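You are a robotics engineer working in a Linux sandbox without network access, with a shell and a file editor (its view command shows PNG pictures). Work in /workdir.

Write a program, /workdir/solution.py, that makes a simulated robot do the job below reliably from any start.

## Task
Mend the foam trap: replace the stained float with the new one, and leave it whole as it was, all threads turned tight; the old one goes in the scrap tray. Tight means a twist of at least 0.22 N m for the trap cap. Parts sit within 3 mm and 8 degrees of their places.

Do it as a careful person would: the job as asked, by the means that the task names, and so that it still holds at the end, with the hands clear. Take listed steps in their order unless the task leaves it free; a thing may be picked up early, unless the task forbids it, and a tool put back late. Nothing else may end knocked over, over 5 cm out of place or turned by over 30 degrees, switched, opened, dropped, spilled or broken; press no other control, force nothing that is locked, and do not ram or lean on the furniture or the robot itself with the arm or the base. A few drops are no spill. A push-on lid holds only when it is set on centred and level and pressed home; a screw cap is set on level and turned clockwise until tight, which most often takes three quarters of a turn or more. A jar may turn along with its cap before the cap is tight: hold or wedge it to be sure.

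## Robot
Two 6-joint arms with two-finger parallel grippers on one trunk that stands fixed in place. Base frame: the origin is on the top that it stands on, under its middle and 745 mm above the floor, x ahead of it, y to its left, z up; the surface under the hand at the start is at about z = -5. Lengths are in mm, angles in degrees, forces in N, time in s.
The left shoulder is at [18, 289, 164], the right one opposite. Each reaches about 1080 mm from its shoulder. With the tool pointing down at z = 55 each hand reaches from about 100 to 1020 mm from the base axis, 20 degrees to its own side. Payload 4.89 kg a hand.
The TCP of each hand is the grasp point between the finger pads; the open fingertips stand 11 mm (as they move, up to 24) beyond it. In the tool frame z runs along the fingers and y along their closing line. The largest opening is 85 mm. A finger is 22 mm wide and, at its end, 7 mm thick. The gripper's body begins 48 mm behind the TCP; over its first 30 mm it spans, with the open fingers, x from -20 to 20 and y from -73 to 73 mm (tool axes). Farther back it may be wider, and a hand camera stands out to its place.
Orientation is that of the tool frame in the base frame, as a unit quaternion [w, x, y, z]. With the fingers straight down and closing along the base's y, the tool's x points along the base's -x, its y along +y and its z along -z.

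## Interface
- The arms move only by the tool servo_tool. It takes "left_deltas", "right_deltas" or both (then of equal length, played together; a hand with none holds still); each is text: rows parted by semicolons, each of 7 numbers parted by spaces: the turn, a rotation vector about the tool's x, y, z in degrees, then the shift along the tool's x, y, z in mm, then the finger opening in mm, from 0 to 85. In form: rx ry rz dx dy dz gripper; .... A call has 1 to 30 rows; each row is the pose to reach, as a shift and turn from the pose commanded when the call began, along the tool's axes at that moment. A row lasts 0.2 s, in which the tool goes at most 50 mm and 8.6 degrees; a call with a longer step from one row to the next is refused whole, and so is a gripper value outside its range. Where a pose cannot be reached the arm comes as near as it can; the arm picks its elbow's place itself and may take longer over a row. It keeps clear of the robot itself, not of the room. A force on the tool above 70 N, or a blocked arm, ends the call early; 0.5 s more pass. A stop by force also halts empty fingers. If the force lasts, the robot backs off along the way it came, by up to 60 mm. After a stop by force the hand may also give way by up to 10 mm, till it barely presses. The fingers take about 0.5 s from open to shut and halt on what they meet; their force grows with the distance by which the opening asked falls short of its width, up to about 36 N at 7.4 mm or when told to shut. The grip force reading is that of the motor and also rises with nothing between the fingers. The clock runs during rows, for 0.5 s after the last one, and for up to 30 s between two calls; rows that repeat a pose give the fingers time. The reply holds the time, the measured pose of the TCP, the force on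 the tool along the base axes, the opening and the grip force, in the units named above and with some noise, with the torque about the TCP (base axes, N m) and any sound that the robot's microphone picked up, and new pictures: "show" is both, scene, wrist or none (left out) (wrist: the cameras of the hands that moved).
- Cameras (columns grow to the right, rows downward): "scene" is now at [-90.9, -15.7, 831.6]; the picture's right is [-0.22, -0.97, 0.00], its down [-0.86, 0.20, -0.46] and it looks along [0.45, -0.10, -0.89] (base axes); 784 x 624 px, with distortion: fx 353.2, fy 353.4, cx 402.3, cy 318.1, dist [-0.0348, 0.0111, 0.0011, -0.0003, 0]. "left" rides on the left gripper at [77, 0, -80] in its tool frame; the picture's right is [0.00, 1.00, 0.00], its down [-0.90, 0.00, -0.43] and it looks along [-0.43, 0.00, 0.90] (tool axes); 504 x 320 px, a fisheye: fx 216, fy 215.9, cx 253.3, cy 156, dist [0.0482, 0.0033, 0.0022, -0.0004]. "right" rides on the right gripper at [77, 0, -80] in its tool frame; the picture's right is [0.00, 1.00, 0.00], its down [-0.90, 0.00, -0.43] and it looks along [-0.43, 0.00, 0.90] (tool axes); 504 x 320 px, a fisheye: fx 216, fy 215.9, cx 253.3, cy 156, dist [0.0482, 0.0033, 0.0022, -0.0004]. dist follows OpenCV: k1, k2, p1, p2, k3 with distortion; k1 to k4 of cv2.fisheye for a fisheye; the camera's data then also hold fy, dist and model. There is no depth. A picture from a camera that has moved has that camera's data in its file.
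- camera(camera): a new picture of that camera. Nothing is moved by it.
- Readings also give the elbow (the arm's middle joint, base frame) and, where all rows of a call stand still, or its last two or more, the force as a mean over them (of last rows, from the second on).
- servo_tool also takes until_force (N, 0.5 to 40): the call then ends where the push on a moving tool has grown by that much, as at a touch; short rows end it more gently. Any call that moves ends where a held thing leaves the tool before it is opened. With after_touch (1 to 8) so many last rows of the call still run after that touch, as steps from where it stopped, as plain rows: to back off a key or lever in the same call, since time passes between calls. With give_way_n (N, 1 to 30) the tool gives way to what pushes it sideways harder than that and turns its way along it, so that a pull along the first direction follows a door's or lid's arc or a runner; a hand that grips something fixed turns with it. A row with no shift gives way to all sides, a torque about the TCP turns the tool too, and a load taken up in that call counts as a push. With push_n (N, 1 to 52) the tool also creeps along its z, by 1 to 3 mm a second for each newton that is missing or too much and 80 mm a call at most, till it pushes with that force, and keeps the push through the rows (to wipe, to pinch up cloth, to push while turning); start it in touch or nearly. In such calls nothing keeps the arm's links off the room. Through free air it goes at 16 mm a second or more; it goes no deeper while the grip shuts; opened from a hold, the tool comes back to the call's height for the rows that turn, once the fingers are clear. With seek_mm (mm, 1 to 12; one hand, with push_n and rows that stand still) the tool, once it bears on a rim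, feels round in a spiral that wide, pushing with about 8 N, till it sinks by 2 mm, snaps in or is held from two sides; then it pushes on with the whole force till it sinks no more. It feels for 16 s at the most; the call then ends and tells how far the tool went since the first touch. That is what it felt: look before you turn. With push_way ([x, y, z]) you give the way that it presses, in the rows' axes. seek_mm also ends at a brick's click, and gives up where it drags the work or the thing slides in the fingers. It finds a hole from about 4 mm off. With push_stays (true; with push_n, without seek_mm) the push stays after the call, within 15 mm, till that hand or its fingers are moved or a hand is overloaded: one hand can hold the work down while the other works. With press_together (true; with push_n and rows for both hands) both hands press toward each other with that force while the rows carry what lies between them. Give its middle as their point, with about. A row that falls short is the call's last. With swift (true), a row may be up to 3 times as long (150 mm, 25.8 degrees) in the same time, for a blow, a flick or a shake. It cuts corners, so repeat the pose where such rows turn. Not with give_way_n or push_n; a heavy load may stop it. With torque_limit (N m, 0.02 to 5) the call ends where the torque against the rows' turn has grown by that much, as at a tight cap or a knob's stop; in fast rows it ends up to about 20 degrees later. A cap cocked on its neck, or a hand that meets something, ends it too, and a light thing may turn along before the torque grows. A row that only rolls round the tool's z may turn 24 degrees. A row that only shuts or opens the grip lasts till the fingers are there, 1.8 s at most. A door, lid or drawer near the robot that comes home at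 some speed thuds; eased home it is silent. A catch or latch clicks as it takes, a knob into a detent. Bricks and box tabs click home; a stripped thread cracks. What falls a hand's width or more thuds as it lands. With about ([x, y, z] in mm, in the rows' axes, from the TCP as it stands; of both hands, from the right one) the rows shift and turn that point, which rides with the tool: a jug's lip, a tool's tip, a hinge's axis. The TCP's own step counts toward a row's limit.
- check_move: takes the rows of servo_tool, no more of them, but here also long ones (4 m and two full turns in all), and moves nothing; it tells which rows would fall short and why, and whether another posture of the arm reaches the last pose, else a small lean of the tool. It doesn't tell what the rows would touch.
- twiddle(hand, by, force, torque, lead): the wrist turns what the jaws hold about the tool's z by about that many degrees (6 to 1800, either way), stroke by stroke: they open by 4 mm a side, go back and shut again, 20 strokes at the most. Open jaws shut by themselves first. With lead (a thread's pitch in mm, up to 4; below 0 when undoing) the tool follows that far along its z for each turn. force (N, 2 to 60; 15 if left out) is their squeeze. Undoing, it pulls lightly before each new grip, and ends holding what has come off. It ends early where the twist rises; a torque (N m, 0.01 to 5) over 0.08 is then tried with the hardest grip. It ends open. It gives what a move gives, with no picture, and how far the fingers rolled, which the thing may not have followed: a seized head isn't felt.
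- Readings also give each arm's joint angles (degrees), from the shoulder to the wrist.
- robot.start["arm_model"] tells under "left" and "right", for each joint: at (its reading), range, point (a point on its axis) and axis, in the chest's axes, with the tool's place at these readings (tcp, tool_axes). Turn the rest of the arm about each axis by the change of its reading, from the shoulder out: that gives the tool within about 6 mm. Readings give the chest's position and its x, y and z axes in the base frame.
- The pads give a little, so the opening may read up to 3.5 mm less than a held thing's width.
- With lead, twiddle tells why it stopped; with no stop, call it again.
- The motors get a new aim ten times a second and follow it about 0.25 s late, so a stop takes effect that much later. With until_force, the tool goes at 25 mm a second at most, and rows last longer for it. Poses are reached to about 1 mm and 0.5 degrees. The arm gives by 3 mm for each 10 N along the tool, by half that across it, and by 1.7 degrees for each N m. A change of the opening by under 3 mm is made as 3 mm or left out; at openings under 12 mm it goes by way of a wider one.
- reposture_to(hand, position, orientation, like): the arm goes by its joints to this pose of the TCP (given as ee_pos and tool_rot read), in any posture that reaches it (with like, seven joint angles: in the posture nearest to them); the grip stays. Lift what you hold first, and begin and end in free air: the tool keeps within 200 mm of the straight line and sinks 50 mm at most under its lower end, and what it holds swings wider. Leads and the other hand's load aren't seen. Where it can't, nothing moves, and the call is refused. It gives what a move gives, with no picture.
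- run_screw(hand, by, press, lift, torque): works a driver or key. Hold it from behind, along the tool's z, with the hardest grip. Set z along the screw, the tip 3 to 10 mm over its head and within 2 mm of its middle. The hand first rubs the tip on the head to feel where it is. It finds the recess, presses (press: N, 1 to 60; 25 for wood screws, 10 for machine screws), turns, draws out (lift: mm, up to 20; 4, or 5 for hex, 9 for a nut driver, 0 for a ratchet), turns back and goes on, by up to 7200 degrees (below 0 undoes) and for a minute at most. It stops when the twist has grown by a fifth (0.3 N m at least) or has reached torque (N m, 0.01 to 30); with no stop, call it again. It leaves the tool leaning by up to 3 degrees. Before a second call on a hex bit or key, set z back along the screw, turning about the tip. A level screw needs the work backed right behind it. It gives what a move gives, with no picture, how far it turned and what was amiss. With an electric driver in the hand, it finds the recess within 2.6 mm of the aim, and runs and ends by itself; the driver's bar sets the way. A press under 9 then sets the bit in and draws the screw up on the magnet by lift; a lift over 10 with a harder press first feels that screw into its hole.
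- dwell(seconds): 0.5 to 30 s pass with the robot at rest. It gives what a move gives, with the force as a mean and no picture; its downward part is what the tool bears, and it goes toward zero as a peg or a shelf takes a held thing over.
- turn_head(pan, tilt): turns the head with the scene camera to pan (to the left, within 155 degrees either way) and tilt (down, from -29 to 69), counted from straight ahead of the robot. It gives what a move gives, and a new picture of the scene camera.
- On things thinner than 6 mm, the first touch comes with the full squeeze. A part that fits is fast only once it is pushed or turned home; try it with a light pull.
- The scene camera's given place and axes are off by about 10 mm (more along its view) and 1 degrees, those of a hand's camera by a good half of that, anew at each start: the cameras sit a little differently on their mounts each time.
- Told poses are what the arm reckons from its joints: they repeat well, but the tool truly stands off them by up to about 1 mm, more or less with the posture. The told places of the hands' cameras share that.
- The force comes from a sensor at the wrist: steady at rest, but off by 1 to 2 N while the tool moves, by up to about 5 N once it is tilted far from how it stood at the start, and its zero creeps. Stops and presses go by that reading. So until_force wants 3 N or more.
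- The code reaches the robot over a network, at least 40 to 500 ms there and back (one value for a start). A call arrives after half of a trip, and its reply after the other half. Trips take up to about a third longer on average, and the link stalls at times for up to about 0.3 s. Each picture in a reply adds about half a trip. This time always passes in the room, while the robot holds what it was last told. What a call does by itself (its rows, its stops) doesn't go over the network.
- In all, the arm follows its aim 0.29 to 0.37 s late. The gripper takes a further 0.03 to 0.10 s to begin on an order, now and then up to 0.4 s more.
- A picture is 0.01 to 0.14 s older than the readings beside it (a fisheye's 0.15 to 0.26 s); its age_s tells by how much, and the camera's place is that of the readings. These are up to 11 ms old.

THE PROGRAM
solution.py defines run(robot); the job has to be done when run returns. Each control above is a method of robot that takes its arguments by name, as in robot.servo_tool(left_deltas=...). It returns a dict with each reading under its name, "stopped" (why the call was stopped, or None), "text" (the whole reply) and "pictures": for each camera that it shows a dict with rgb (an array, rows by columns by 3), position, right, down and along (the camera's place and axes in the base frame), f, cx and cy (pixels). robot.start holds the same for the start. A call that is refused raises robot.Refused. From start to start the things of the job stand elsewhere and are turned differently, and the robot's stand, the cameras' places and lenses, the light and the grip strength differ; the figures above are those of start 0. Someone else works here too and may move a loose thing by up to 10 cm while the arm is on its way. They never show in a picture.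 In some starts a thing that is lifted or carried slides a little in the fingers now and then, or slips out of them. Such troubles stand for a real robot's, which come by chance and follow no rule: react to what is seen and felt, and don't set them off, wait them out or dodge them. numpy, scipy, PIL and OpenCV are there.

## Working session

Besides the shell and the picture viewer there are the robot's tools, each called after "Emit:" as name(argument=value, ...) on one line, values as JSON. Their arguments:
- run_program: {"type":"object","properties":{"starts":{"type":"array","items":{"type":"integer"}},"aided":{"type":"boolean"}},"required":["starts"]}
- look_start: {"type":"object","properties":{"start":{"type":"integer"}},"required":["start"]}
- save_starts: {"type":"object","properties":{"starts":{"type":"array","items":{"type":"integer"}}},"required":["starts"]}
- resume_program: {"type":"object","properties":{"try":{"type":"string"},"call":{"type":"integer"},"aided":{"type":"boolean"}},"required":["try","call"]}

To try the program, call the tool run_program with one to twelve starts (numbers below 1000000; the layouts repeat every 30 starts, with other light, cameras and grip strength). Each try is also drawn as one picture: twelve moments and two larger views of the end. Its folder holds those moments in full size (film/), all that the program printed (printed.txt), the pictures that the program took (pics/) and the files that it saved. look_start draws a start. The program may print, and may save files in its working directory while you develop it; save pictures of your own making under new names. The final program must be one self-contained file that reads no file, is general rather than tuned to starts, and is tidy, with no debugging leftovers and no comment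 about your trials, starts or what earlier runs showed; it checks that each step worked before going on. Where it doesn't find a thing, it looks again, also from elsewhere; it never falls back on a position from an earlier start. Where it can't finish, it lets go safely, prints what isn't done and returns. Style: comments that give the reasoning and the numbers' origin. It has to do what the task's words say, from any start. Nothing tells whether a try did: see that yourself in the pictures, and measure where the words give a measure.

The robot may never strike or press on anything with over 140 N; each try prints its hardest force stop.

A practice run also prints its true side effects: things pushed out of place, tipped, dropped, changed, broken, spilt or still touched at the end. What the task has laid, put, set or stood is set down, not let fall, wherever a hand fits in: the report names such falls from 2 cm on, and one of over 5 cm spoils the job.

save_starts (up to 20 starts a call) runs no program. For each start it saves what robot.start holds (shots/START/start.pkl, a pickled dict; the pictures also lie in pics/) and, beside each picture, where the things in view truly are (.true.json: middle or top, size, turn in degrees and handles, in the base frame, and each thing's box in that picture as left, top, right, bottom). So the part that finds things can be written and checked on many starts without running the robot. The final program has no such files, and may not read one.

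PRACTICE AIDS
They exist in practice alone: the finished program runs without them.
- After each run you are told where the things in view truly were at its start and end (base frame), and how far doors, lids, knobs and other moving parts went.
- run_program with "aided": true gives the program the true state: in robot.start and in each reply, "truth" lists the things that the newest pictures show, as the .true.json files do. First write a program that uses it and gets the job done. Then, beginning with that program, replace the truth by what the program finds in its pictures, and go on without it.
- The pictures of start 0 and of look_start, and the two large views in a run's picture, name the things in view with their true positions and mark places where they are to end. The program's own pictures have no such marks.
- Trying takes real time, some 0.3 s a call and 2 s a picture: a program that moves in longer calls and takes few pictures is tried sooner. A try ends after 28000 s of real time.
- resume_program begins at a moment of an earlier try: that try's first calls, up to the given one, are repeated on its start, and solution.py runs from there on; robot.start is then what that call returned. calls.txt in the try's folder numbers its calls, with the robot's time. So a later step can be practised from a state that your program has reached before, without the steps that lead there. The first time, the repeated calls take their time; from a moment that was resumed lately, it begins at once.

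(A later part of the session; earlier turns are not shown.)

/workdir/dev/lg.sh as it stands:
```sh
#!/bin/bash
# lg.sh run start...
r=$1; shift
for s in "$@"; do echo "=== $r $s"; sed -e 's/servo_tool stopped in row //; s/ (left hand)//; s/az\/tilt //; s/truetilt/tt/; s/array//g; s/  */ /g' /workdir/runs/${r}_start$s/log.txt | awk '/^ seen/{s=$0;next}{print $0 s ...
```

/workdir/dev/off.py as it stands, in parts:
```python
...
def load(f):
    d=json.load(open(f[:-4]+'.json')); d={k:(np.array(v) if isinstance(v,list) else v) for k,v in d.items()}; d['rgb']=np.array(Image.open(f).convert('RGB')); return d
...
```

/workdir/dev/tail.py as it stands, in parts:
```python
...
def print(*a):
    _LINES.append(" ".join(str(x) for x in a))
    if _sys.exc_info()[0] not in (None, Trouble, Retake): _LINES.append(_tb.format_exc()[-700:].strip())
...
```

Emit:
run_program(starts=[112,113,114,115,116,117,118,119,120,121,122,123])

```text
start 112: the program ran to its end; ended at 593 s after 310 calls; force stops 0; side effects: none; picture: runs/042_start112/film.png
truly, at the start (base frame, mm): new float middle [204.0, 224.0, 16.0], turned -103.0 degrees; sight tube middle [254.0, 50.0, 84.0], turned -84.0 degrees; trap cap middle [254.0, 50.0, 139.0], turned -84.0 degrees; stained float middle [254.0, 50.0, 65.0], turned -84.0 degrees; scrap tray top [280.0, -178.0, 3.0], turned -75.0 degrees; leaflet middle [507.0, 82.0, 132.0], turned -98.0 degrees; scrap tray middle [280.0, -178.0, 10.0], turned -75.0 degrees
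truly, at the end (base frame, mm): new float middle [254.0, 50.0, 65.0], turned -118.0 degrees; sight tube middle [254.0, 49.0, 84.0], turned -80.0 degrees; trap cap middle [254.0, 50.0, 139.0], turned -120.0 degrees; stained float middle [281.0, -181.0, 20.0], turned -83.0 degrees; scrap tray top [280.0, -178.0, 3.0], turned -75.0 degrees; scrap tray middle [280.0, -178.0, 10.0], turned -75.0 degrees; leaflet middle [507.0, 82.0, 132.0], turned -98.0 degrees
The cap has slipped out of the fingers.
The tube has slipped out of the fingers.
The trap is whole and tight with the new float in it; the stained one is in the tray.

start 113: the program ran to its end; ended at 546 s after 304 calls; force stops 0; side effects: none; picture: runs/042_start113/film.png
truly, at the start (base frame, mm): new float middle [156.0, 93.0, 12.0], turned 128.0 degrees; sight tube middle [240.0, 66.0, 81.0], turned -88.0 degrees; trap cap middle [240.0, 66.0, 135.0], turned -88.0 degrees; stained float middle [240.0, 66.0, 61.0], turned -88.0 degrees; scrap tray top [209.0, -176.0, 0.0], turned -77.0 degrees; leaflet middle [545.0, 138.0, 128.0], turned -71.0 degrees; beer line spares box middle [662.0, -393.0, 41.0], turned -81.0 degrees
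truly, at the end (base frame, mm): new float middle [240.0, 67.0, 61.0], turned -127.0 degrees; sight tube middle [241.0, 66.0, 81.0], turned -89.0 degrees; trap cap middle [240.0, 66.0, 135.0], turned 150.0 degrees; stained float middle [203.0, -172.0, 16.0], turned -88.0 degrees; scrap tray top [209.0, -176.0, 0.0], turned -77.0 degrees; scrap tray middle [209.0, -176.0, 7.0], turned -77.0 degrees
The trap is whole and tight with the new float in it; the stained one is in the tray.

start 114: the program ran to its end; ended at 602 s after 295 calls; force stops 0; side effects: none; picture: runs/042_start114/film.png
truly, at the start (base frame, mm): new float middle [263.0, 234.0, 15.0], turned 103.0 degrees; sight tube middle [232.0, 57.0, 84.0], turned -86.0 degrees; trap cap middle [232.0, 57.0, 138.0], turned -86.0 degrees; stained float middle [232.0, 57.0, 64.0], turned -86.0 degrees; scrap tray top [178.0, -158.0, 3.0], turned -107.0 degrees; leaflet middle [489.0, 11.0, 131.0], turned -107.0 degrees
truly, at the end (base frame, mm): new float middle [232.0, 58.0, 64.0], turned 104.0 degrees; sight tube middle [232.0, 58.0, 84.0], turned -80.0 degrees; trap cap middle [232.0, 57.0, 138.0], turned 164.0 degrees; stained float middle [179.0, -159.0, 19.0], turned -116.0 degrees; scrap tray top [178.0, -158.0, 3.0], turned -107.0 degrees; scrap tray middle [178.0, -158.0, 10.0], turned -107.0 degrees; leaflet middle [489.0, 11.0, 131.0], turned -107.0 degrees
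The trap is whole and tight with the new float in it; the stained one is in the tray.

start 115: the program ran to its end; ended at 741 s after 358 calls; force stops 0; side effects: none; picture: runs/042_start115/film.png
truly, at the start (base frame, mm): new float middle [208.0, 215.0, 12.0], turned -85.0 degrees; sight tube middle [276.0, 7.0, 80.0], turned -92.0 degrees; trap cap middle [276.0, 7.0, 135.0], turned -92.0 degrees; stained float middle [276.0, 7.0, 61.0], turned -92.0 degrees; scrap tray top [213.0, -162.0, -1.0], turned -120.0 degrees; leaflet middle [473.0, 96.0, 128.0], turned -98.0 degrees; beer line spares box middle [672.0, -476.0, 40.0], turned -85.0 degrees
truly, at the end (base frame, mm): new float middle [276.0, 7.0, 61.0], turned -16.0 degrees; sight tube middle [276.0, 6.0, 80.0], turned -79.0 degrees; trap cap middle [276.0, 7.0, 135.0], turned 161.0 degrees; stained float middle [209.0, -165.0, 16.0], turned -91.0 degrees; scrap tray top [213.0, -162.0, -1.0], turned -120.0 degrees; scrap tray middle [213.0, -162.0, 6.0], turned -120.0 degrees; leaflet middle [473.0, 96.0, 128.0], turned -98.0 degrees
The new float has slipped out of the fingers.
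The trap is whole and tight with the new float in it; the stained one is in the tray.

start 116: the program ran to its end; ended at 647 s after 320 calls; force stops 0; side effects: none; picture: runs/042_start116/film.png
truly, at the start (base frame, mm): new float middle [128.0, 70.0, 12.0], turned -21.0 degrees; sight tube middle [211.0, -16.0, 81.0], turned -87.0 degrees; trap cap middle [211.0, -16.0, 135.0], turned -87.0 degrees; stained float middle [211.0, -16.0, 61.0], turned -87.0 degrees; scrap tray top [129.0, -158.0, 0.0], turned -110.0 degrees; leaflet middle [456.0, 23.0, 128.0], turned -88.0 degrees; beer line spares box middle [644.0, -465.0, 41.0], turned -80.0 degrees
truly, at the end (base frame, mm): new float middle [212.0, -17.0, 61.0], turned -21.0 degrees; sight tube middle [211.0, -17.0, 81.0], turned -102.0 degrees; trap cap middle [211.0, -16.0, 135.0], turned -156.0 degrees; stained float middle [126.0, -158.0, 16.0], turned -87.0 degrees; scrap tray top [129.0, -158.0, 0.0], turned -110.0 degrees; scrap tray middle [129.0, -158.0, 7.0], turned -110.0 degrees; leaflet middle [456.0, 23.0, 128.0], turned -88.0 degrees
The cap has slipped out of the fingers.
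The trap is whole and tight with the new float in it; the stained one is in the tray.

start 117: the program ran to its end; ended at 567 s after 323 calls; force stops 0; side effects: none; picture: runs/042_start117/film.png
truly, at the start (base frame, mm): new float middle [279.0, -91.0, 11.0], turned -69.0 degrees; sight tube middle [170.0, -29.0, 79.0], turned -85.0 degrees; trap cap middle [170.0, -29.0, 134.0], turned -85.0 degrees; stained float middle [170.0, -29.0, 60.0], turned -85.0 degrees; scrap tray top [202.0, -267.0, -2.0], turned -118.0 degrees; beer line spares box middle [618.0, -463.0, 39.0], turned -78.0 degrees; leaflet middle [430.0, 57.0, 127.0], turned -89.0 degrees
truly, at the end (base frame, mm): new float middle [169.0, -29.0, 60.0], turned -68.0 degrees; sight tube middle [169.0, -30.0, 79.0], turned -85.0 degrees; trap cap middle [170.0, -29.0, 134.0], turned 151.0 degrees; stained float middle [197.0, -275.0, 15.0], turned -55.0 degrees; scrap tray top [202.0, -267.0, -2.0], turned -118.0 degrees; scrap tray middle [202.0, -267.0, 5.0], turned -118.0 degrees
The trap is whole and tight with the new float in it; the stained one is in the tray.

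start 118: the program ran to its end; ended at 566 s after 294 calls; force stops 0; side effects: none; picture: runs/042_start118/film.png
truly, at the start (base frame, mm): new float middle [263.0, 253.0, 15.0], turned 26.0 degrees; sight tube middle [275.0, 133.0, 84.0], turned -90.0 degrees; trap cap middle [275.0, 133.0, 138.0], turned -90.0 degrees; stained float middle [275.0, 133.0, 64.0], turned -90.0 degrees; scrap tray top [271.0, -23.0, 3.0], turned -98.0 degrees; leaflet middle [620.0, 73.0, 131.0], turned -95.0 degrees; scrap tray middle [271.0, -23.0, 10.0], turned -98.0 degrees
truly, at the end (base frame, mm): new float middle [275.0, 133.0, 64.0], turned 27.0 degrees; sight tube middle [275.0, 132.0, 84.0], turned -91.0 degrees; trap cap middle [275.0, 133.0, 138.0], turned 143.0 degrees; stained float middle [266.0, -30.0, 19.0], turned -90.0 degrees; scrap tray top [271.0, -23.0, 3.0], turned -98.0 degrees; scrap tray middle [271.0, -23.0, 10.0], turned -98.0 degrees; leaflet middle [620.0, 73.0, 131.0], turned -95.0 degrees
The trap is whole and tight with the new float in it; the stained one is in the tray.

start 119: the program ran to its end; ended at 613 s after 344 calls; force stops 0; side effects: none; picture: runs/042_start119/film.png
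truly, at the start (base frame, mm): new float middle [323.0, 116.0, 14.0], turned 101.0 degrees; sight tube middle [281.0, -10.0, 83.0], turned -91.0 degrees; trap cap middle [281.0, -10.0, 137.0], turned -91.0 degrees; stained float middle [281.0, -10.0, 63.0], turned -91.0 degrees; scrap tray top [261.0, -168.0, 2.0], turned -110.0 degrees; leaflet middle [622.0, -29.0, 130.0], turned -90.0 degrees; beer line spares box middle [680.0, -489.0, 43.0], turned -84.0 degrees
truly, at the end (base frame, mm): new float middle [282.0, -10.0, 63.0], turned 105.0 degrees; sight tube middle [281.0, -9.0, 83.0], turned 113.0 degrees; trap cap middle [281.0, -10.0, 137.0], turned 145.0 degrees; stained float middle [258.0, -175.0, 18.0], turned -106.0 degrees; scrap tray top [261.0, -168.0, 2.0], turned -110.0 degrees; scrap tray middle [261.0, -168.0, 9.0], turned -110.0 degrees; leaflet middle [622.0, -29.0, 130.0], turned -90.0 degrees
The tube has slipped out of the fingers.
The trap is whole and tight with the new float in it; the stained one is in the tray.

start 120: the program ran to its end; ended at 526 s after 289 calls; force stops 0; side effects: none; picture: runs/042_start120/film.png
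truly, at the start (base frame, mm): new float middle [195.0, 242.0, 13.0], turned -46.0 degrees; sight tube middle [184.0, -26.0, 81.0], turned -83.0 degrees; trap cap middle [184.0, -26.0, 136.0], turned -83.0 degrees; stained float middle [184.0, -26.0, 62.0], turned -83.0 degrees; scrap tray top [99.0, -216.0, 0.0], turned -98.0 degrees; leaflet middle [538.0, -47.0, 129.0], turned -82.0 degrees; beer line spares box middle [645.0, -446.0, 41.0], turned -76.0 degrees
truly, at the end (base frame, mm): new float middle [184.0, -26.0, 62.0], turned -46.0 degrees; sight tube middle [184.0, -27.0, 81.0], turned -87.0 degrees; trap cap middle [184.0, -26.0, 136.0], turned 152.0 degrees; stained float middle [96.0, -220.0, 17.0], turned -84.0 degrees; scrap tray top [99.0, -216.0, 0.0], turned -98.0 degrees; scrap tray middle [99.0, -216.0, 7.0], turned -98.0 degrees
The trap is whole and tight with the new float in it; the stained one is in the tray.

start 121: the program ran to its end; ended at 647 s after 307 calls; force stops 0; side effects: none; picture: runs/042_start121/film.png
truly, at the start (base frame, mm): new float middle [104.0, 90.0, 12.0], turned 140.0 degrees; sight tube middle [234.0, 43.0, 81.0], turned -96.0 degrees; trap cap middle [234.0, 43.0, 135.0], turned -96.0 degrees; stained float middle [234.0, 43.0, 61.0], turned -96.0 degrees; scrap tray top [228.0, -123.0, 0.0], turned -97.0 degrees; leaflet middle [480.0, 101.0, 128.0], turned -103.0 degrees
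truly, at the end (base frame, mm): new float middle [234.0, 44.0, 61.0], turned 140.0 degrees; sight tube middle [234.0, 43.0, 81.0], turned -80.0 degrees; trap cap middle [234.0, 43.0, 135.0], turned 155.0 degrees; stained float middle [226.0, -126.0, 16.0], turned -110.0 degrees; scrap tray top [228.0, -123.0, 0.0], turned -97.0 degrees; scrap tray middle [228.0, -123.0, 7.0], turned -97.0 degrees; leaflet middle [480.0, 101.0, 128.0], turned -103.0 degrees
The trap is whole and tight with the new float in it; the stained one is in the tray.

start 122: the program ran to its end; ended at 517 s after 282 calls; force stops 0; side effects: none; picture: runs/042_start122/film.png
truly, at the start (base frame, mm): new float middle [315.0, 117.0, 9.0], turned -174.0 degrees; sight tube middle [175.0, 91.0, 77.0], turned -87.0 degrees; trap cap middle [175.0, 91.0, 132.0], turned -87.0 degrees; stained float middle [175.0, 91.0, 58.0], turned -87.0 degrees; scrap tray top [118.0, -142.0, -4.0], turned -63.0 degrees; leaflet middle [494.0, 184.0, 125.0], turned -82.0 degrees; beer line spares box middle [608.0, -358.0, 37.0], turned -80.0 degrees
truly, at the end (base frame, mm): new float middle [175.0, 91.0, 58.0], turned -174.0 degrees; sight tube middle [176.0, 90.0, 77.0], turned -87.0 degrees; trap cap middle [175.0, 91.0, 132.0], turned 165.0 degrees; stained float middle [116.0, -141.0, 13.0], turned -88.0 degrees; scrap tray top [118.0, -142.0, -4.0], turned -63.0 degrees; scrap tray middle [118.0, -142.0, 3.0], turned -63.0 degrees
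The trap is whole and tight with the new float in it; the stained one is in the tray.

start 123: the program ran to its end; ended at 575 s after 305 calls; force stops 0; side effects: none; picture: runs/042_start123/film.png
truly, at the start (base frame, mm): new float middle [355.0, 5.0, 8.0], turned -48.0 degrees; sight tube middle [258.0, -25.0, 77.0], turned -92.0 degrees; trap cap middle [258.0, -25.0, 131.0], turned -92.0 degrees; stained float middle [258.0, -25.0, 57.0], turned -92.0 degrees; scrap tray top [272.0, -210.0, -4.0], turned -127.0 degrees; leaflet middle [553.0, -16.0, 125.0], turned -106.0 degrees; beer line spares box middle [651.0, -510.0, 37.0], turned -85.0 degrees; scrap tray middle [272.0, -210.0, 3.0], turned -127.0 degrees
truly, at the end (base frame, mm): new float middle [258.0, -25.0, 57.0], turned -47.0 degrees; sight tube middle [258.0, -26.0, 77.0], turned -92.0 degrees; trap cap middle [258.0, -25.0, 131.0], turned 157.0 degrees; stained float middle [266.0, -214.0, 12.0], turned -92.0 degrees; scrap tray top [272.0, -210.0, -4.0], turned -127.0 degrees; scrap tray middle [272.0, -210.0, 3.0], turned -127.0 degrees; leaflet middle [553.0, -16.0, 125.0], turned -106.0 degrees
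The trap is whole and tight with the new float in it; the stained one is in the tray.
```

```bash
cd /workdir && for s in 112 115 116 119; do dev/lg.sh 042 $s | grep -E -B1 -A5 "===|left the tool" | cut -c1-170; done; for s in $(seq 112 123); do echo -n "$s "; grep TIGHT runs/042_start$s/log.txt; done
```

```text
=== 042 112
[34 51s pic9] survey trap [253.7 49.9 -1. ] mount [ 2.5 7.7 1.6 0.1 0.7 -0.3] tray [ 280.4 -181.7 -1. ] new [203.9 224.5 -1. ] leaflet [412. 95. -1.]
[82 172s pic10] hold cap slid 0.0 az [296.3 0. ] mid_t [-0.1 -0. 13.7] h 167.3 w 53.1 
 [85 177s] 20: the held thing left the tool [302.8, 175.9, 87.9] [0.2, -0.2, -0.7] w 0.0 
The cap has slipped out of the fingers.
[89 182s pic11] found cap [294.4 156.9 14.5] 
 [98 199s] 15: the held thing left the tool [253.7, 50.5, 182.6] [0.4, -0.3, -0.1] w 0.0 
The tube has slipped out of the fingers.
[105 208s pic13] inspect tube True M [253.7 49.9 85. ] 
[105 208s pic13] found tube M [253.7 49.9 85. ] 
[115 227s pic14] hold tube slid 0.0 az [135. 0.] mid_t [-0.1 0. 31.4] h 166.5 w 51.5 
[120 233s pic15] hold tube slid 0.0 az [120. 0.1] mid_t [-0.1 0. 31.4] h 61.1 w 51.5 
=== 042 115
[34 58s pic9] survey trap [276. 6.9 -5.3] mount [-1.7 3.7 -4.8 0.2 0.4 -0.1] tray [ 212. -160.7 -5.3] new [208.6 213.5 -5.3] leaflet [377. 109. -5.3]
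[81 187s pic10] hold cap slid 0.0 az [294.5 0. ] mid_t [ 0. -0. 13.] h 166.9 w 52.4 
[87 198s pic11] hold cap slid 3.3 az [135. -0.] mid_t [ 0. -0. 16.2] h 58.2 w 52.0 
[89 206s pic11] land True over -0.3
[93 212s pic12] found cap [149.9 85.4 14.5] 
--
[162 340s pic22] hold new float slid 0.0 az [90. 40.] mid_t [-3.2 0. 14.4] h 27.5 w 34.0 
 [165 344s] 7: the held thing left the tool [234.4, 126.3, 79.3] [0.6, 1.0, 0.8] w 0.0 
The new float has slipped out of the fingers.
[178 365s pic26] examine new float True [252.9 189.7 17. ] [0.7 0.7 0. ]
[178 365s pic26] found new float [252.9 189.7 17. ] [0.7 0.7 0. ]
[187 382s pic27] hold new float slid 0.0 az [224. -30.] mid_t [ 1.8 0. 13.2] h 27.5 w 32.8 UNSQUARE
[192 390s pic28] hold new float slid 0.0 az [225. 60.] mid_t [ 1.8 0. 13.2] h 61.4 w 32.8 UNSQUARE
=== 042 116
[32 54s pic8] survey trap [210.6 -16. -5. ] mount [ -2.7 -4.2 -10.5 -0.1 0.2 -0.2] tray [ 126.1 -161.7 -5. ] new [127.2 69.9 -5. ] leaflet [363. 18. -5.]
[79 180s pic9] hold cap slid 0.0 az [286. 0.] mid_t [-0.2 0. 13. ] h 167.5 w 53.9 
[87 192s pic10] hold cap slid 0.0 az [150. 0.2] mid_t [-0.2 0. 13. ] h 60.9 w 53.9 
[89 202s pic10] land True over -0.3
[93 207s pic11] found cap [240.1 144.7 14.5] 
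--
[232 457s pic34] hold cap slid 0.0 az [150. 0.] mid_t [-0.9 -0. 13.5] h 27.4 w 53.7 
 [235 461s] 8: the held thing left the tool [227.7, 83.1, 121.6] [-0.1, -0.4, 0.0] w 0.0 
The cap has slipped out of the fingers.
[239 465s pic35] found cap [232.5 113.7 14.5] 
[252 485s pic38] hold cap slid 0.0 az [135. 0.] mid_t [ 0. 0. 13.7] h 27.8 w 52.4 
[256 491s pic39] hold cap slid 0.0 az [135. -0.2] mid_t [ 0. 0. 13.7] h 167.9 w 52.4 
[261 502s pic39] land True over 0.1
=== 042 119
[34 47s pic9] survey trap [281.6 -9.6 -2.5] mount [ 0.6 -5. -1.7 -0.2 -0.4 -0.4] tray [ 264.2 -165.5 -2.5] new [323.4 115.8 -2.5] leaflet [531. -31. -2.5]
[84 165s pic10] hold cap slid 0.0 az [293.5 0. ] mid_t [-0.3 0. 13.3] h 166.9 w 52.5 
[93 177s pic11] hold cap slid 0.0 az [135. -0.1] mid_t [-0.3 0. 13.3] h 61.2 w 52.5 
[95 185s pic11] land True over 0.2
[99 190s pic12] found cap [ 418.9 -110.2 14.5] 
--
[199 350s pic30] hold tube slid 0.0 az [165. 0.] mid_t [-0.2 0. 31.2] h 27.8 w 52.5 
 [202 353s] 10: the held thing left the tool [333.2, 80.6, 132.3] [-0.5, 0.4, 0.0] w 0.0 
The tube has slipped out of the fingers.
[216 371s pic34] examine tube True [407.6 72. 26. ] [-0.7 0.7 0. ]
[216 371s pic34] found tube [407.6 72. 26. ] [-0.7 0.7 0. ]
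[225 386s pic35] hold tube slid 0.0 az [137.2 -30. ] mid_t [ 1.6 -0. 13.1] h 27.3 w 52.0 UNSQUARE
[230 392s pic36] hold tube slid 0.0 az [105. 60.] mid_t [ 1.6 -0. 13.1] h 60.3 w 51.5 UNSQUARE
112 [299 578s pic38] TIGHT az 98.4 twist 0.64
113 [293 533s pic39] TIGHT az 103.3 twist 0.44
114 [284 586s pic37] TIGHT az 98.0 twist 0.39
115 [347 724s pic51] TIGHT az 100.4 twist 0.38
116 [309 631s pic41] TIGHT az 98.5 twist 0.37
117 [312 554s pic37] TIGHT az 75.5 twist 0.34
118 [283 552s pic36] TIGHT az 113.4 twist 0.45
119 [333 600s pic49] TIGHT az 99.0 twist 0.48
120 [278 513s pic34] TIGHT az 84.9 twist 0.40
121 [296 631s pic38] TIGHT az 100.4 twist 0.35
122 [271 504s pic35] TIGHT az 100.9 twist 0.29
123 [294 561s pic38] TIGHT az 100.4 twist 0.53
```

```bash
cd /workdir && f=$(ls shots/*/pics/*scene*.true.json | head -1); python3 -c "
import json,sys
for t in (lambda d: d if isinstance(d,list) else d.get('things',d))(json.load(open('$f'))): print(t)
" | cut -c1-400; ls runs/042_start119; cat runs/042_start119/printed.txt
```

```text
{'name': 'new float', 'centre': [195.0, 242.0, 11.0], 'size': [34.0, 34.0, 33.0], 'yaw': -46.0, 'tilt': 0, 'foot_top_z': [-5.0, 28.0], 'box': [256, 378, 274, 396]}
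{'name': 'sight tube', 'centre': [184.0, -26.0, 80.0], 'size': [52.0, 52.0, 90.0], 'yaw': -83.0, 'tilt': 0, 'foot_top_z': [35.0, 125.0], 'box': [364, 357, 389, 378]}
{'name': 'trap cap', 'centre': [184.0, -26.0, 134.0], 'size': [54.0, 54.0, 29.0], 'yaw': -83.0, 'tilt': 0, 'foot_top_z': [120.0, 149.0], 'box': [362, 339, 388, 365]}
{'name': 'stained float', 'centre': [184.0, -26.0, 60.0], 'size': [34.0, 34.0, 33.0], 'yaw': -83.0, 'tilt': 0, 'foot_top_z': [44.0, 77.0], 'box': [370, 363, 384, 373]}
{'name': 'scrap tray', 'top': [99.0, -216.0, -1.0], 'size': [104.0, 94.0], 'yaw': -98.0}
{'name': 'leaflet', 'centre': [538.0, -47.0, 127.0], 'size': [420.0, 193.0, 265.0], 'yaw': -82.0, 'tilt': 0, 'foot_top_z': [-5.0, 260.0], 'box': [256, 151, 444, 304]}
{'name': 'beer line spares box', 'centre': [645.0, -446.0, 40.0], 'size': [200.0, 130.0, 90.0], 'yaw': -76.0, 'tilt': 0, 'foot_top_z': [-5.0, 85.0], 'box': [446, 166, 531, 235]}
calls.txt
film
film.png
log.txt
looks.pkl
pics
printed.txt
solution.py
The tube has slipped out of the fingers.
The trap is whole and tight with the new float in it; the stained one is in the tray.
```

View /workdir/runs/042_start119/film.png

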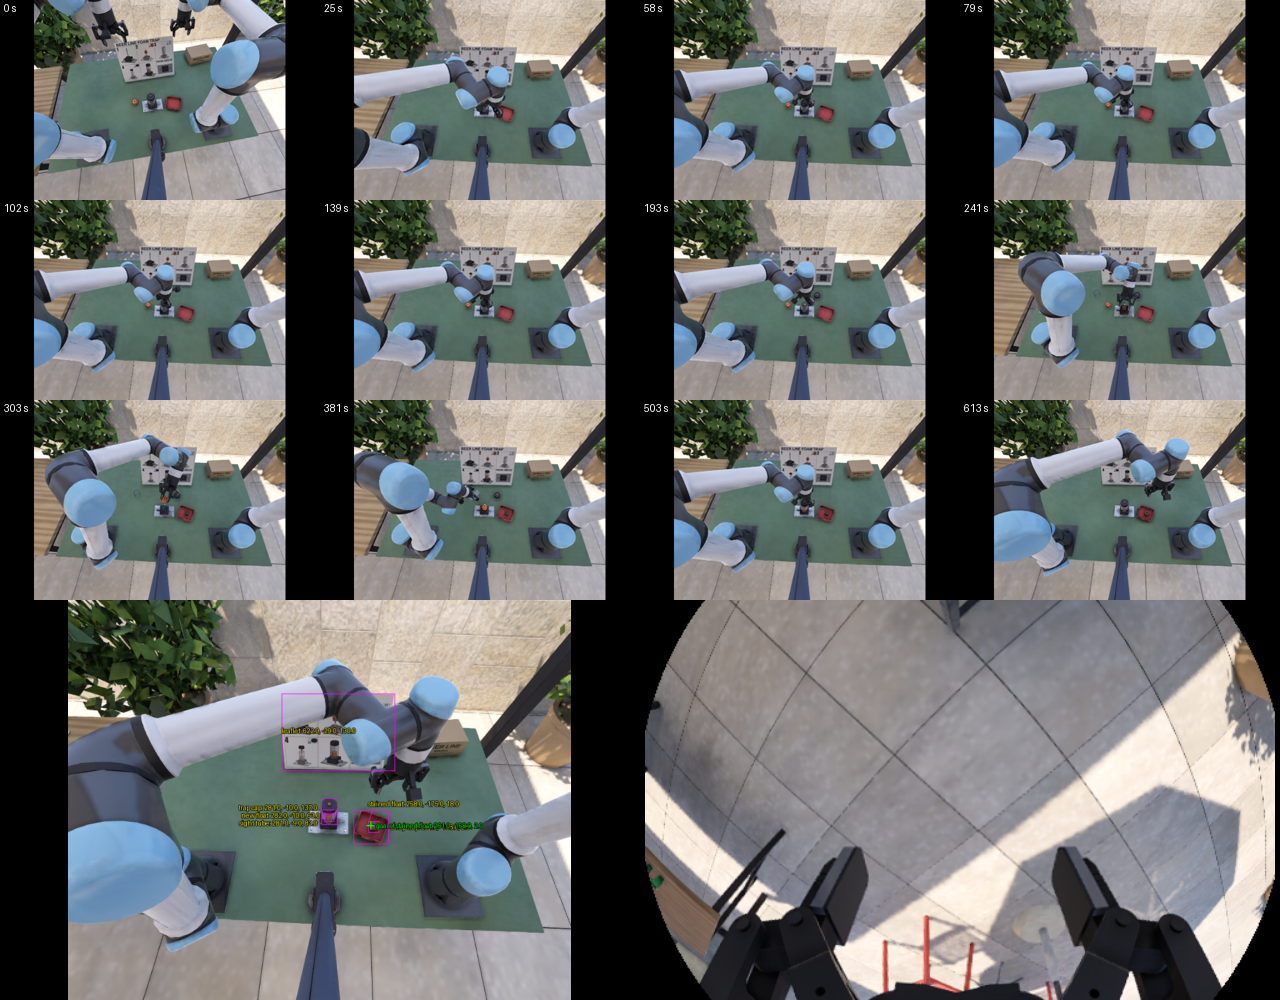

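Emit:
run_program(starts=[124,125,126,127,128,129,130,131,132,133,135,136])

```text
start 124: the program ran to its end; ended at 554 s after 298 calls; force stops 0; side effects: none; picture: runs/043_start124/film.png
truly, at the start (base frame, mm): new float middle [320.0, 106.0, 11.0], turned 71.0 degrees; sight tube middle [220.0, 92.0, 79.0], turned -88.0 degrees; trap cap middle [220.0, 92.0, 134.0], turned -88.0 degrees; stained float middle [220.0, 92.0, 60.0], turned -88.0 degrees; scrap tray top [281.0, -117.0, -2.0], turned -63.0 degrees; leaflet middle [488.0, -26.0, 127.0], turned -91.0 degrees; scrap tray middle [281.0, -117.0, 5.0], turned -63.0 degrees
truly, at the end (base frame, mm): new float middle [220.0, 92.0, 60.0], turned 71.0 degrees; sight tube middle [220.0, 92.0, 79.0], turned -104.0 degrees; trap cap middle [220.0, 92.0, 134.0], turned 161.0 degrees; stained float middle [280.0, -124.0, 15.0], turned -118.0 degrees; scrap tray top [281.0, -117.0, -2.0], turned -63.0 degrees; scrap tray middle [281.0, -117.0, 5.0], turned -63.0 degrees; leaflet middle [488.0, -26.0, 127.0], turned -91.0 degrees
The trap is whole and tight with the new float in it; the stained one is in the tray.

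start 125: the program ran to its end; ended at 584 s after 284 calls; force stops 0; side effects: none; picture: runs/043_start125/film.png
truly, at the start (base frame, mm): new float middle [194.0, 23.0, 8.0], turned -8.0 degrees; sight tube middle [296.0, 20.0, 77.0], turned -92.0 degrees; trap cap middle [296.0, 20.0, 131.0], turned -92.0 degrees; stained float middle [296.0, 20.0, 57.0], turned -92.0 degrees; scrap tray top [282.0, -250.0, -4.0], turned -82.0 degrees; leaflet middle [613.0, -93.0, 124.0], turned -89.0 degrees; beer line spares box middle [693.0, -461.0, 37.0], turned -85.0 degrees
truly, at the end (base frame, mm): new float middle [295.0, 20.0, 57.0], turned 7.0 degrees; sight tube middle [296.0, 20.0, 77.0], turned -107.0 degrees; trap cap middle [296.0, 20.0, 131.0], turned 146.0 degrees; stained float middle [279.0, -260.0, 12.0], turned -91.0 degrees; scrap tray top [282.0, -250.0, -4.0], turned -82.0 degrees; scrap tray middle [282.0, -250.0, 3.0], turned -82.0 degrees; leaflet middle [613.0, -93.0, 124.0], turned -89.0 degrees
The trap is whole and tight with the new float in it; the stained one is in the tray.

start 126: the program ran to its end; ended at 577 s after 288 calls; force stops 0; side effects: none; picture: runs/043_start126/film.png
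truly, at the start (base frame, mm): new float middle [288.0, 117.0, 14.0], turned 90.0 degrees; sight tube middle [198.0, 0.0, 83.0], turned -92.0 degrees; trap cap middle [198.0, 0.0, 137.0], turned -92.0 degrees; stained float middle [198.0, 0.0, 63.0], turned -92.0 degrees; scrap tray top [131.0, -174.0, 2.0], turned -80.0 degrees; leaflet middle [526.0, 9.0, 130.0], turned -106.0 degrees; beer line spares box middle [595.0, -481.0, 43.0], turned -85.0 degrees
truly, at the end (base frame, mm): new float middle [198.0, 1.0, 63.0], turned 90.0 degrees; sight tube middle [197.0, 0.0, 83.0], turned -92.0 degrees; trap cap middle [198.0, 0.0, 137.0], turned 157.0 degrees; stained float middle [129.0, -180.0, 18.0], turned -106.0 degrees; scrap tray top [131.0, -174.0, 2.0], turned -80.0 degrees; scrap tray middle [131.0, -174.0, 9.0], turned -80.0 degrees
The trap is whole and tight with the new float in it; the stained one is in the tray.

start 127: the program ran to its end; ended at 548 s after 299 calls; force stops 0; side effects: none; picture: runs/043_start127/film.png
truly, at the start (base frame, mm): new float middle [368.0, 185.0, 16.0], turned 122.0 degrees; sight tube middle [211.0, 94.0, 84.0], turned -86.0 degrees; trap cap middle [211.0, 94.0, 139.0], turned -86.0 degrees; stained float middle [211.0, 94.0, 65.0], turned -86.0 degrees; scrap tray top [273.0, -123.0, 3.0], turned -78.0 degrees; leaflet middle [513.0, 187.0, 132.0], turned -84.0 degrees; scrap tray middle [273.0, -123.0, 10.0], turned -78.0 degrees
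truly, at the end (base frame, mm): new float middle [211.0, 95.0, 65.0], turned 152.0 degrees; sight tube middle [212.0, 94.0, 84.0], turned -101.0 degrees; trap cap middle [211.0, 94.0, 139.0], turned 162.0 degrees; stained float middle [275.0, -128.0, 20.0], turned -88.0 degrees; scrap tray top [273.0, -123.0, 3.0], turned -78.0 degrees; scrap tray middle [273.0, -123.0, 10.0], turned -78.0 degrees; leaflet middle [513.0, 187.0, 132.0], turned -84.0 degrees
The trap is whole and tight with the new float in it; the stained one is in the tray.

start 128: the program ran to its end; ended at 571 s after 305 calls; force stops 0; side effects: none; picture: runs/043_start128/film.png
truly, at the start (base frame, mm): new float middle [109.0, -91.0, 12.0], turned -93.0 degrees; sight tube middle [262.0, 42.0, 81.0], turned -92.0 degrees; trap cap middle [262.0, 42.0, 135.0], turned -92.0 degrees; stained float middle [262.0, 42.0, 61.0], turned -92.0 degrees; scrap tray top [364.0, -100.0, 0.0], turned -99.0 degrees; leaflet middle [597.0, 82.0, 128.0], turned -80.0 degrees; beer line spares box middle [657.0, -441.0, 41.0], turned -85.0 degrees; scrap tray middle [364.0, -100.0, 7.0], turned -99.0 degrees
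truly, at the end (base frame, mm): new float middle [262.0, 42.0, 61.0], turned -77.0 degrees; sight tube middle [262.0, 41.0, 81.0], turned -93.0 degrees; trap cap middle [262.0, 42.0, 135.0], turned 145.0 degrees; stained float middle [370.0, -101.0, 16.0], turned -92.0 degrees; scrap tray top [364.0, -100.0, 0.0], turned -99.0 degrees; scrap tray middle [364.0, -100.0, 7.0], turned -99.0 degrees; leaflet middle [597.0, 82.0, 128.0], turned -80.0 degrees
The trap is whole and tight with the new float in it; the stained one is in the tray.

start 129: the program ran to its end; ended at 538 s after 295 calls; force stops 0; side effects: none; picture: runs/043_start129/film.png
truly, at the start (base frame, mm): new float middle [125.0, -134.0, 8.0], turned -32.0 degrees; sight tube middle [265.0, 17.0, 77.0], turned -94.0 degrees; trap cap middle [265.0, 17.0, 131.0], turned -94.0 degrees; stained float middle [265.0, 17.0, 57.0], turned -94.0 degrees; scrap tray top [323.0, -230.0, -4.0], turned -73.0 degrees; leaflet middle [567.0, 65.0, 124.0], turned -87.0 degrees; beer line spares box middle [640.0, -481.0, 37.0], turned -87.0 degrees
truly, at the end (base frame, mm): new float middle [266.0, 16.0, 57.0], turned -32.0 degrees; sight tube middle [265.0, 16.0, 77.0], turned -100.0 degrees; trap cap middle [265.0, 17.0, 131.0], turned 157.0 degrees; stained float middle [319.0, -232.0, 12.0], turned -94.0 degrees; scrap tray top [323.0, -230.0, -4.0], turned -73.0 degrees; scrap tray middle [323.0, -230.0, 3.0], turned -73.0 degrees; leaflet middle [567.0, 65.0, 124.0], turned -87.0 degrees
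The trap is whole and tight with the new float in it; the stained one is in the tray.

start 130: the program ran to its end; ended at 527 s after 295 calls; force stops 0; side effects: none; picture: runs/043_start130/film.png
truly, at the start (base frame, mm): new float middle [323.0, 220.0, 10.0], turned -12.0 degrees; sight tube middle [283.0, -30.0, 78.0], turned -93.0 degrees; trap cap middle [283.0, -30.0, 133.0], turned -93.0 degrees; stained float middle [283.0, -30.0, 59.0], turned -93.0 degrees; scrap tray top [348.0, -198.0, -3.0], turned -63.0 degrees; leaflet middle [573.0, -134.0, 126.0], turned -87.0 degrees; beer line spares box middle [670.0, -519.0, 38.0], turned -86.0 degrees
truly, at the end (base frame, mm): new float middle [282.0, -30.0, 59.0], turned -43.0 degrees; sight tube middle [283.0, -31.0, 78.0], turned -93.0 degrees; trap cap middle [283.0, -30.0, 133.0], turned 158.0 degrees; stained float middle [347.0, -189.0, 14.0], turned -93.0 degrees; scrap tray top [348.0, -198.0, -3.0], turned -63.0 degrees; scrap tray middle [348.0, -198.0, 4.0], turned -63.0 degrees; leaflet middle [573.0, -134.0, 126.0], turned -87.0 degrees
The trap is whole and tight with the new float in it; the stained one is in the tray.

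start 131: the program ran to its end; ended at 649 s after 291 calls; force stops 0; side effects: none; picture: runs/043_start131/film.png
truly, at the start (base frame, mm): new float middle [137.0, 129.0, 7.0], turned 145.0 degrees; sight tube middle [222.0, -56.0, 75.0], turned -94.0 degrees; trap cap middle [222.0, -56.0, 130.0], turned -94.0 degrees; stained float middle [222.0, -56.0, 56.0], turned -94.0 degrees; scrap tray top [180.0, -295.0, -6.0], turned -117.0 degrees; leaflet middle [524.0, -34.0, 123.0], turned -76.0 degrees; beer line spares box middle [598.0, -553.0, 35.0], turned -87.0 degrees
truly, at the end (base frame, mm): new float middle [221.0, -56.0, 56.0], turned 100.0 degrees; sight tube middle [222.0, -57.0, 75.0], turned -94.0 degrees; trap cap middle [222.0, -56.0, 130.0], turned 156.0 degrees; stained float middle [178.0, -297.0, 11.0], turned -16.0 degrees; scrap tray top [180.0, -295.0, -6.0], turned -117.0 degrees; scrap tray middle [180.0, -295.0, 1.0], turned -117.0 degrees
The trap is whole and tight with the new float in it; the stained one is in the tray.

start 132: the program ran to its end; ended at 668 s after 323 calls; force stops 0; side effects: none; picture: runs/043_start132/film.png
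truly, at the start (base frame, mm): new float middle [181.0, 0.0, 9.0], turned 34.0 degrees; sight tube middle [259.0, 14.0, 77.0], turned -91.0 degrees; trap cap middle [259.0, 14.0, 132.0], turned -91.0 degrees; stained float middle [259.0, 14.0, 58.0], turned -91.0 degrees; scrap tray top [272.0, -178.0, -4.0], turned -80.0 degrees; leaflet middle [565.0, 65.0, 125.0], turned -80.0 degrees
truly, at the end (base frame, mm): new float middle [258.0, 15.0, 58.0], turned -176.0 degrees; sight tube middle [259.0, 14.0, 77.0], turned -101.0 degrees; trap cap middle [259.0, 14.0, 132.0], turned 161.0 degrees; stained float middle [269.0, -180.0, 13.0], turned -91.0 degrees; scrap tray top [272.0, -178.0, -4.0], turned -80.0 degrees; scrap tray middle [272.0, -178.0, 3.0], turned -80.0 degrees; leaflet middle [565.0, 65.0, 125.0], turned -80.0 degrees
The tube has slipped out of the fingers.
The trap is whole and tight with the new float in it; the stained one is in the tray.

start 133: the program ran to its end; ended at 569 s after 288 calls; force stops 0; side effects: none; picture: runs/043_start133/film.png
truly, at the start (base frame, mm): new float middle [387.0, -80.0, 14.0], turned 29.0 degrees; sight tube middle [284.0, 20.0, 83.0], turned -88.0 degrees; trap cap middle [284.0, 20.0, 137.0], turned -88.0 degrees; stained float middle [284.0, 20.0, 63.0], turned -88.0 degrees; scrap tray top [357.0, -195.0, 2.0], turned -101.0 degrees; leaflet middle [616.0, -44.0, 130.0], turned -101.0 degrees; scrap tray middle [357.0, -195.0, 9.0], turned -101.0 degrees
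truly, at the end (base frame, mm): new float middle [284.0, 20.0, 63.0], turned 29.0 degrees; sight tube middle [284.0, 19.0, 83.0], turned -88.0 degrees; trap cap middle [284.0, 20.0, 137.0], turned 162.0 degrees; stained float middle [358.0, -201.0, 18.0], turned -88.0 degrees; scrap tray top [357.0, -195.0, 2.0], turned -101.0 degrees; scrap tray middle [357.0, -195.0, 9.0], turned -101.0 degrees; leaflet middle [616.0, -44.0, 130.0], turned -101.0 degrees
The trap is whole and tight with the new float in it; the stained one is in the tray.

start 135: the program ran to its end; ended at 549 s after 284 calls; force stops 0; side effects: none; picture: runs/043_start135/film.png
truly, at the start (base frame, mm): new float middle [241.0, -83.0, 16.0], turned 135.0 degrees; sight tube middle [178.0, 74.0, 84.0], turned -95.0 degrees; trap cap middle [178.0, 74.0, 139.0], turned -95.0 degrees; stained float middle [178.0, 74.0, 65.0], turned -95.0 degrees; scrap tray top [118.0, -176.0, 3.0], turned -119.0 degrees; leaflet middle [428.0, 83.0, 132.0], turned -87.0 degrees; beer line spares box middle [545.0, -430.0, 44.0], turned -88.0 degrees
truly, at the end (base frame, mm): new float middle [177.0, 74.0, 65.0], turned 135.0 degrees; sight tube middle [178.0, 73.0, 84.0], turned -95.0 degrees; trap cap middle [178.0, 74.0, 139.0], turned 140.0 degrees; stained float middle [120.0, -178.0, 20.0], turned -155.0 degrees; scrap tray top [118.0, -176.0, 3.0], turned -119.0 degrees; scrap tray middle [118.0, -176.0, 10.0], turned -119.0 degrees
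The trap is whole and tight with the new float in it; the stained one is in the tray.

start 136: the program ran to its end; ended at 646 s after 362 calls; force stops 0; side effects: none; picture: runs/043_start136/film.png
truly, at the start (base frame, mm): new float middle [114.0, 84.0, 11.0], turned 30.0 degrees; sight tube middle [205.0, -19.0, 80.0], turned -96.0 degrees; trap cap middle [205.0, -19.0, 134.0], turned -96.0 degrees; stained float middle [205.0, -19.0, 60.0], turned -96.0 degrees; scrap tray top [190.0, -202.0, -1.0], turned -114.0 degrees; leaflet middle [451.0, -153.0, 128.0], turned -84.0 degrees
truly, at the end (base frame, mm): new float middle [205.0, -20.0, 60.0], turned 29.0 degrees; sight tube middle [206.0, -19.0, 80.0], turned -96.0 degrees; trap cap middle [205.0, -19.0, 134.0], turned -164.0 degrees; stained float middle [191.0, -207.0, 15.0], turned -96.0 degrees; scrap tray top [190.0, -202.0, -1.0], turned -114.0 degrees; scrap tray middle [190.0, -202.0, 6.0], turned -114.0 degrees; leaflet middle [452.0, -153.0, 128.0], turned -84.0 degrees
The cap has slipped out of the fingers.
The trap is whole and tight with the new float in it; the stained one is in the tray.
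```

```bash
cd /workdir && grep -E "failed|land False|False|stopped in|fell|heard|slid [1-9]" runs/04[23]_start*/log.txt | grep -v "torque" | sed 's#runs/##; s#/log.txt##; s/array//g; s/np.float64//g; s/  */ /g' | cut -c1-170
```

```text
042_start112: [85 177s] servo_tool stopped in row 20 (left hand): the held thing left the tool [302.8, 175.9, 87.9] [0.2, -0.2, -0.7] w 0.0 
042_start112: [98 199s] servo_tool stopped in row 15 (left hand): the held thing left the tool [253.7, 50.5, 182.6] [0.4, -0.3, -0.1] w 0.0 
042_start113:[222 387s pic32] reach failed cap Pose(tcp=([374.9, -19.7, 23.2]), azimuth=(135.0), tilt=0)
042_start114:[196 383s pic29] hold tube slid 1.6 az [135. 0.1] mid_t [ 0.1 -0. 32.2] h 165.5 w 51.4 
042_start115:[87 198s pic11] hold cap slid 3.3 az [135. -0.] mid_t [ 0. -0. 16.2] h 58.2 w 52.0 
042_start115: [165 344s] servo_tool stopped in row 7 (left hand): the held thing left the tool [234.4, 126.3, 79.3] [0.6, 1.0, 0.8] w 0.0 
042_start115:[208 422s pic31] reach failed new float Pose(tcp=([439.5, 419.2, 24.4]), azimuth=(225.0), tilt=40)
042_start115:[261 518s pic43] hold tube slid 2.8 az [135. 0.] mid_t [-0.1 0. 34.1] h 164.3 w 51.6 
042_start116:[184 371s pic24] reach failed tube Pose(tcp=([ 270.2, -184.8, 120. ]), azimuth=(120.0), tilt=0)
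042_start116: [235 461s] servo_tool stopped in row 8 (left hand): the held thing left the tool [227.7, 83.1, 121.6] [-0.1, -0.4, 0.0] w 0.0 
042_start119: [202 353s] servo_tool stopped in row 10 (left hand): the held thing left the tool [333.2, 80.6, 132.3] [-0.5, 0.4, 0.0] w 0.0 
042_start121:[230 471s pic35] land False over 8.2
042_start121:[237 482s pic36] land False over 9.1
042_start123:[178 332s pic25] reach failed tube Pose(tcp=([225.5, 129.6, 116.6]), azimuth=(150.0), tilt=0)
043_start128:[221 400s pic32] reach failed cap Pose(tcp=([359.9, 175.6, 23.7]), azimuth=(150.0), tilt=0)
043_start129:[155 280s pic22] reach failed new float Pose(tcp=([ 128.6, -140.4, 21.7]), azimuth=(120.0), tilt=40)
043_start132:[185 387s pic25] reach failed tube Pose(tcp=([389.2, -80.2, 117.2]), azimuth=(135.0), tilt=0)
043_start132: [208 418s] servo_tool stopped in row 8 (left hand): the held thing left the tool [338.0, 7.7, 155.2] [-0.2, 0.0, -0.4] w 0.0 
043_start136:[102 217s pic10] hold cap slid 11.2 az [285.1 0. ] mid_t [-0. 0. 25.1] h 155.7 w 51.2 
043_start136: [105 221s] servo_tool stopped in row 15 (left hand): the held thing left the tool [267.3, 73.1, 98.2] [-0.2, -0.1, -0.2] w 0.0 
043_start136:[129 238s pic13] examine cap False [267.3 73. 14.5] 
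```

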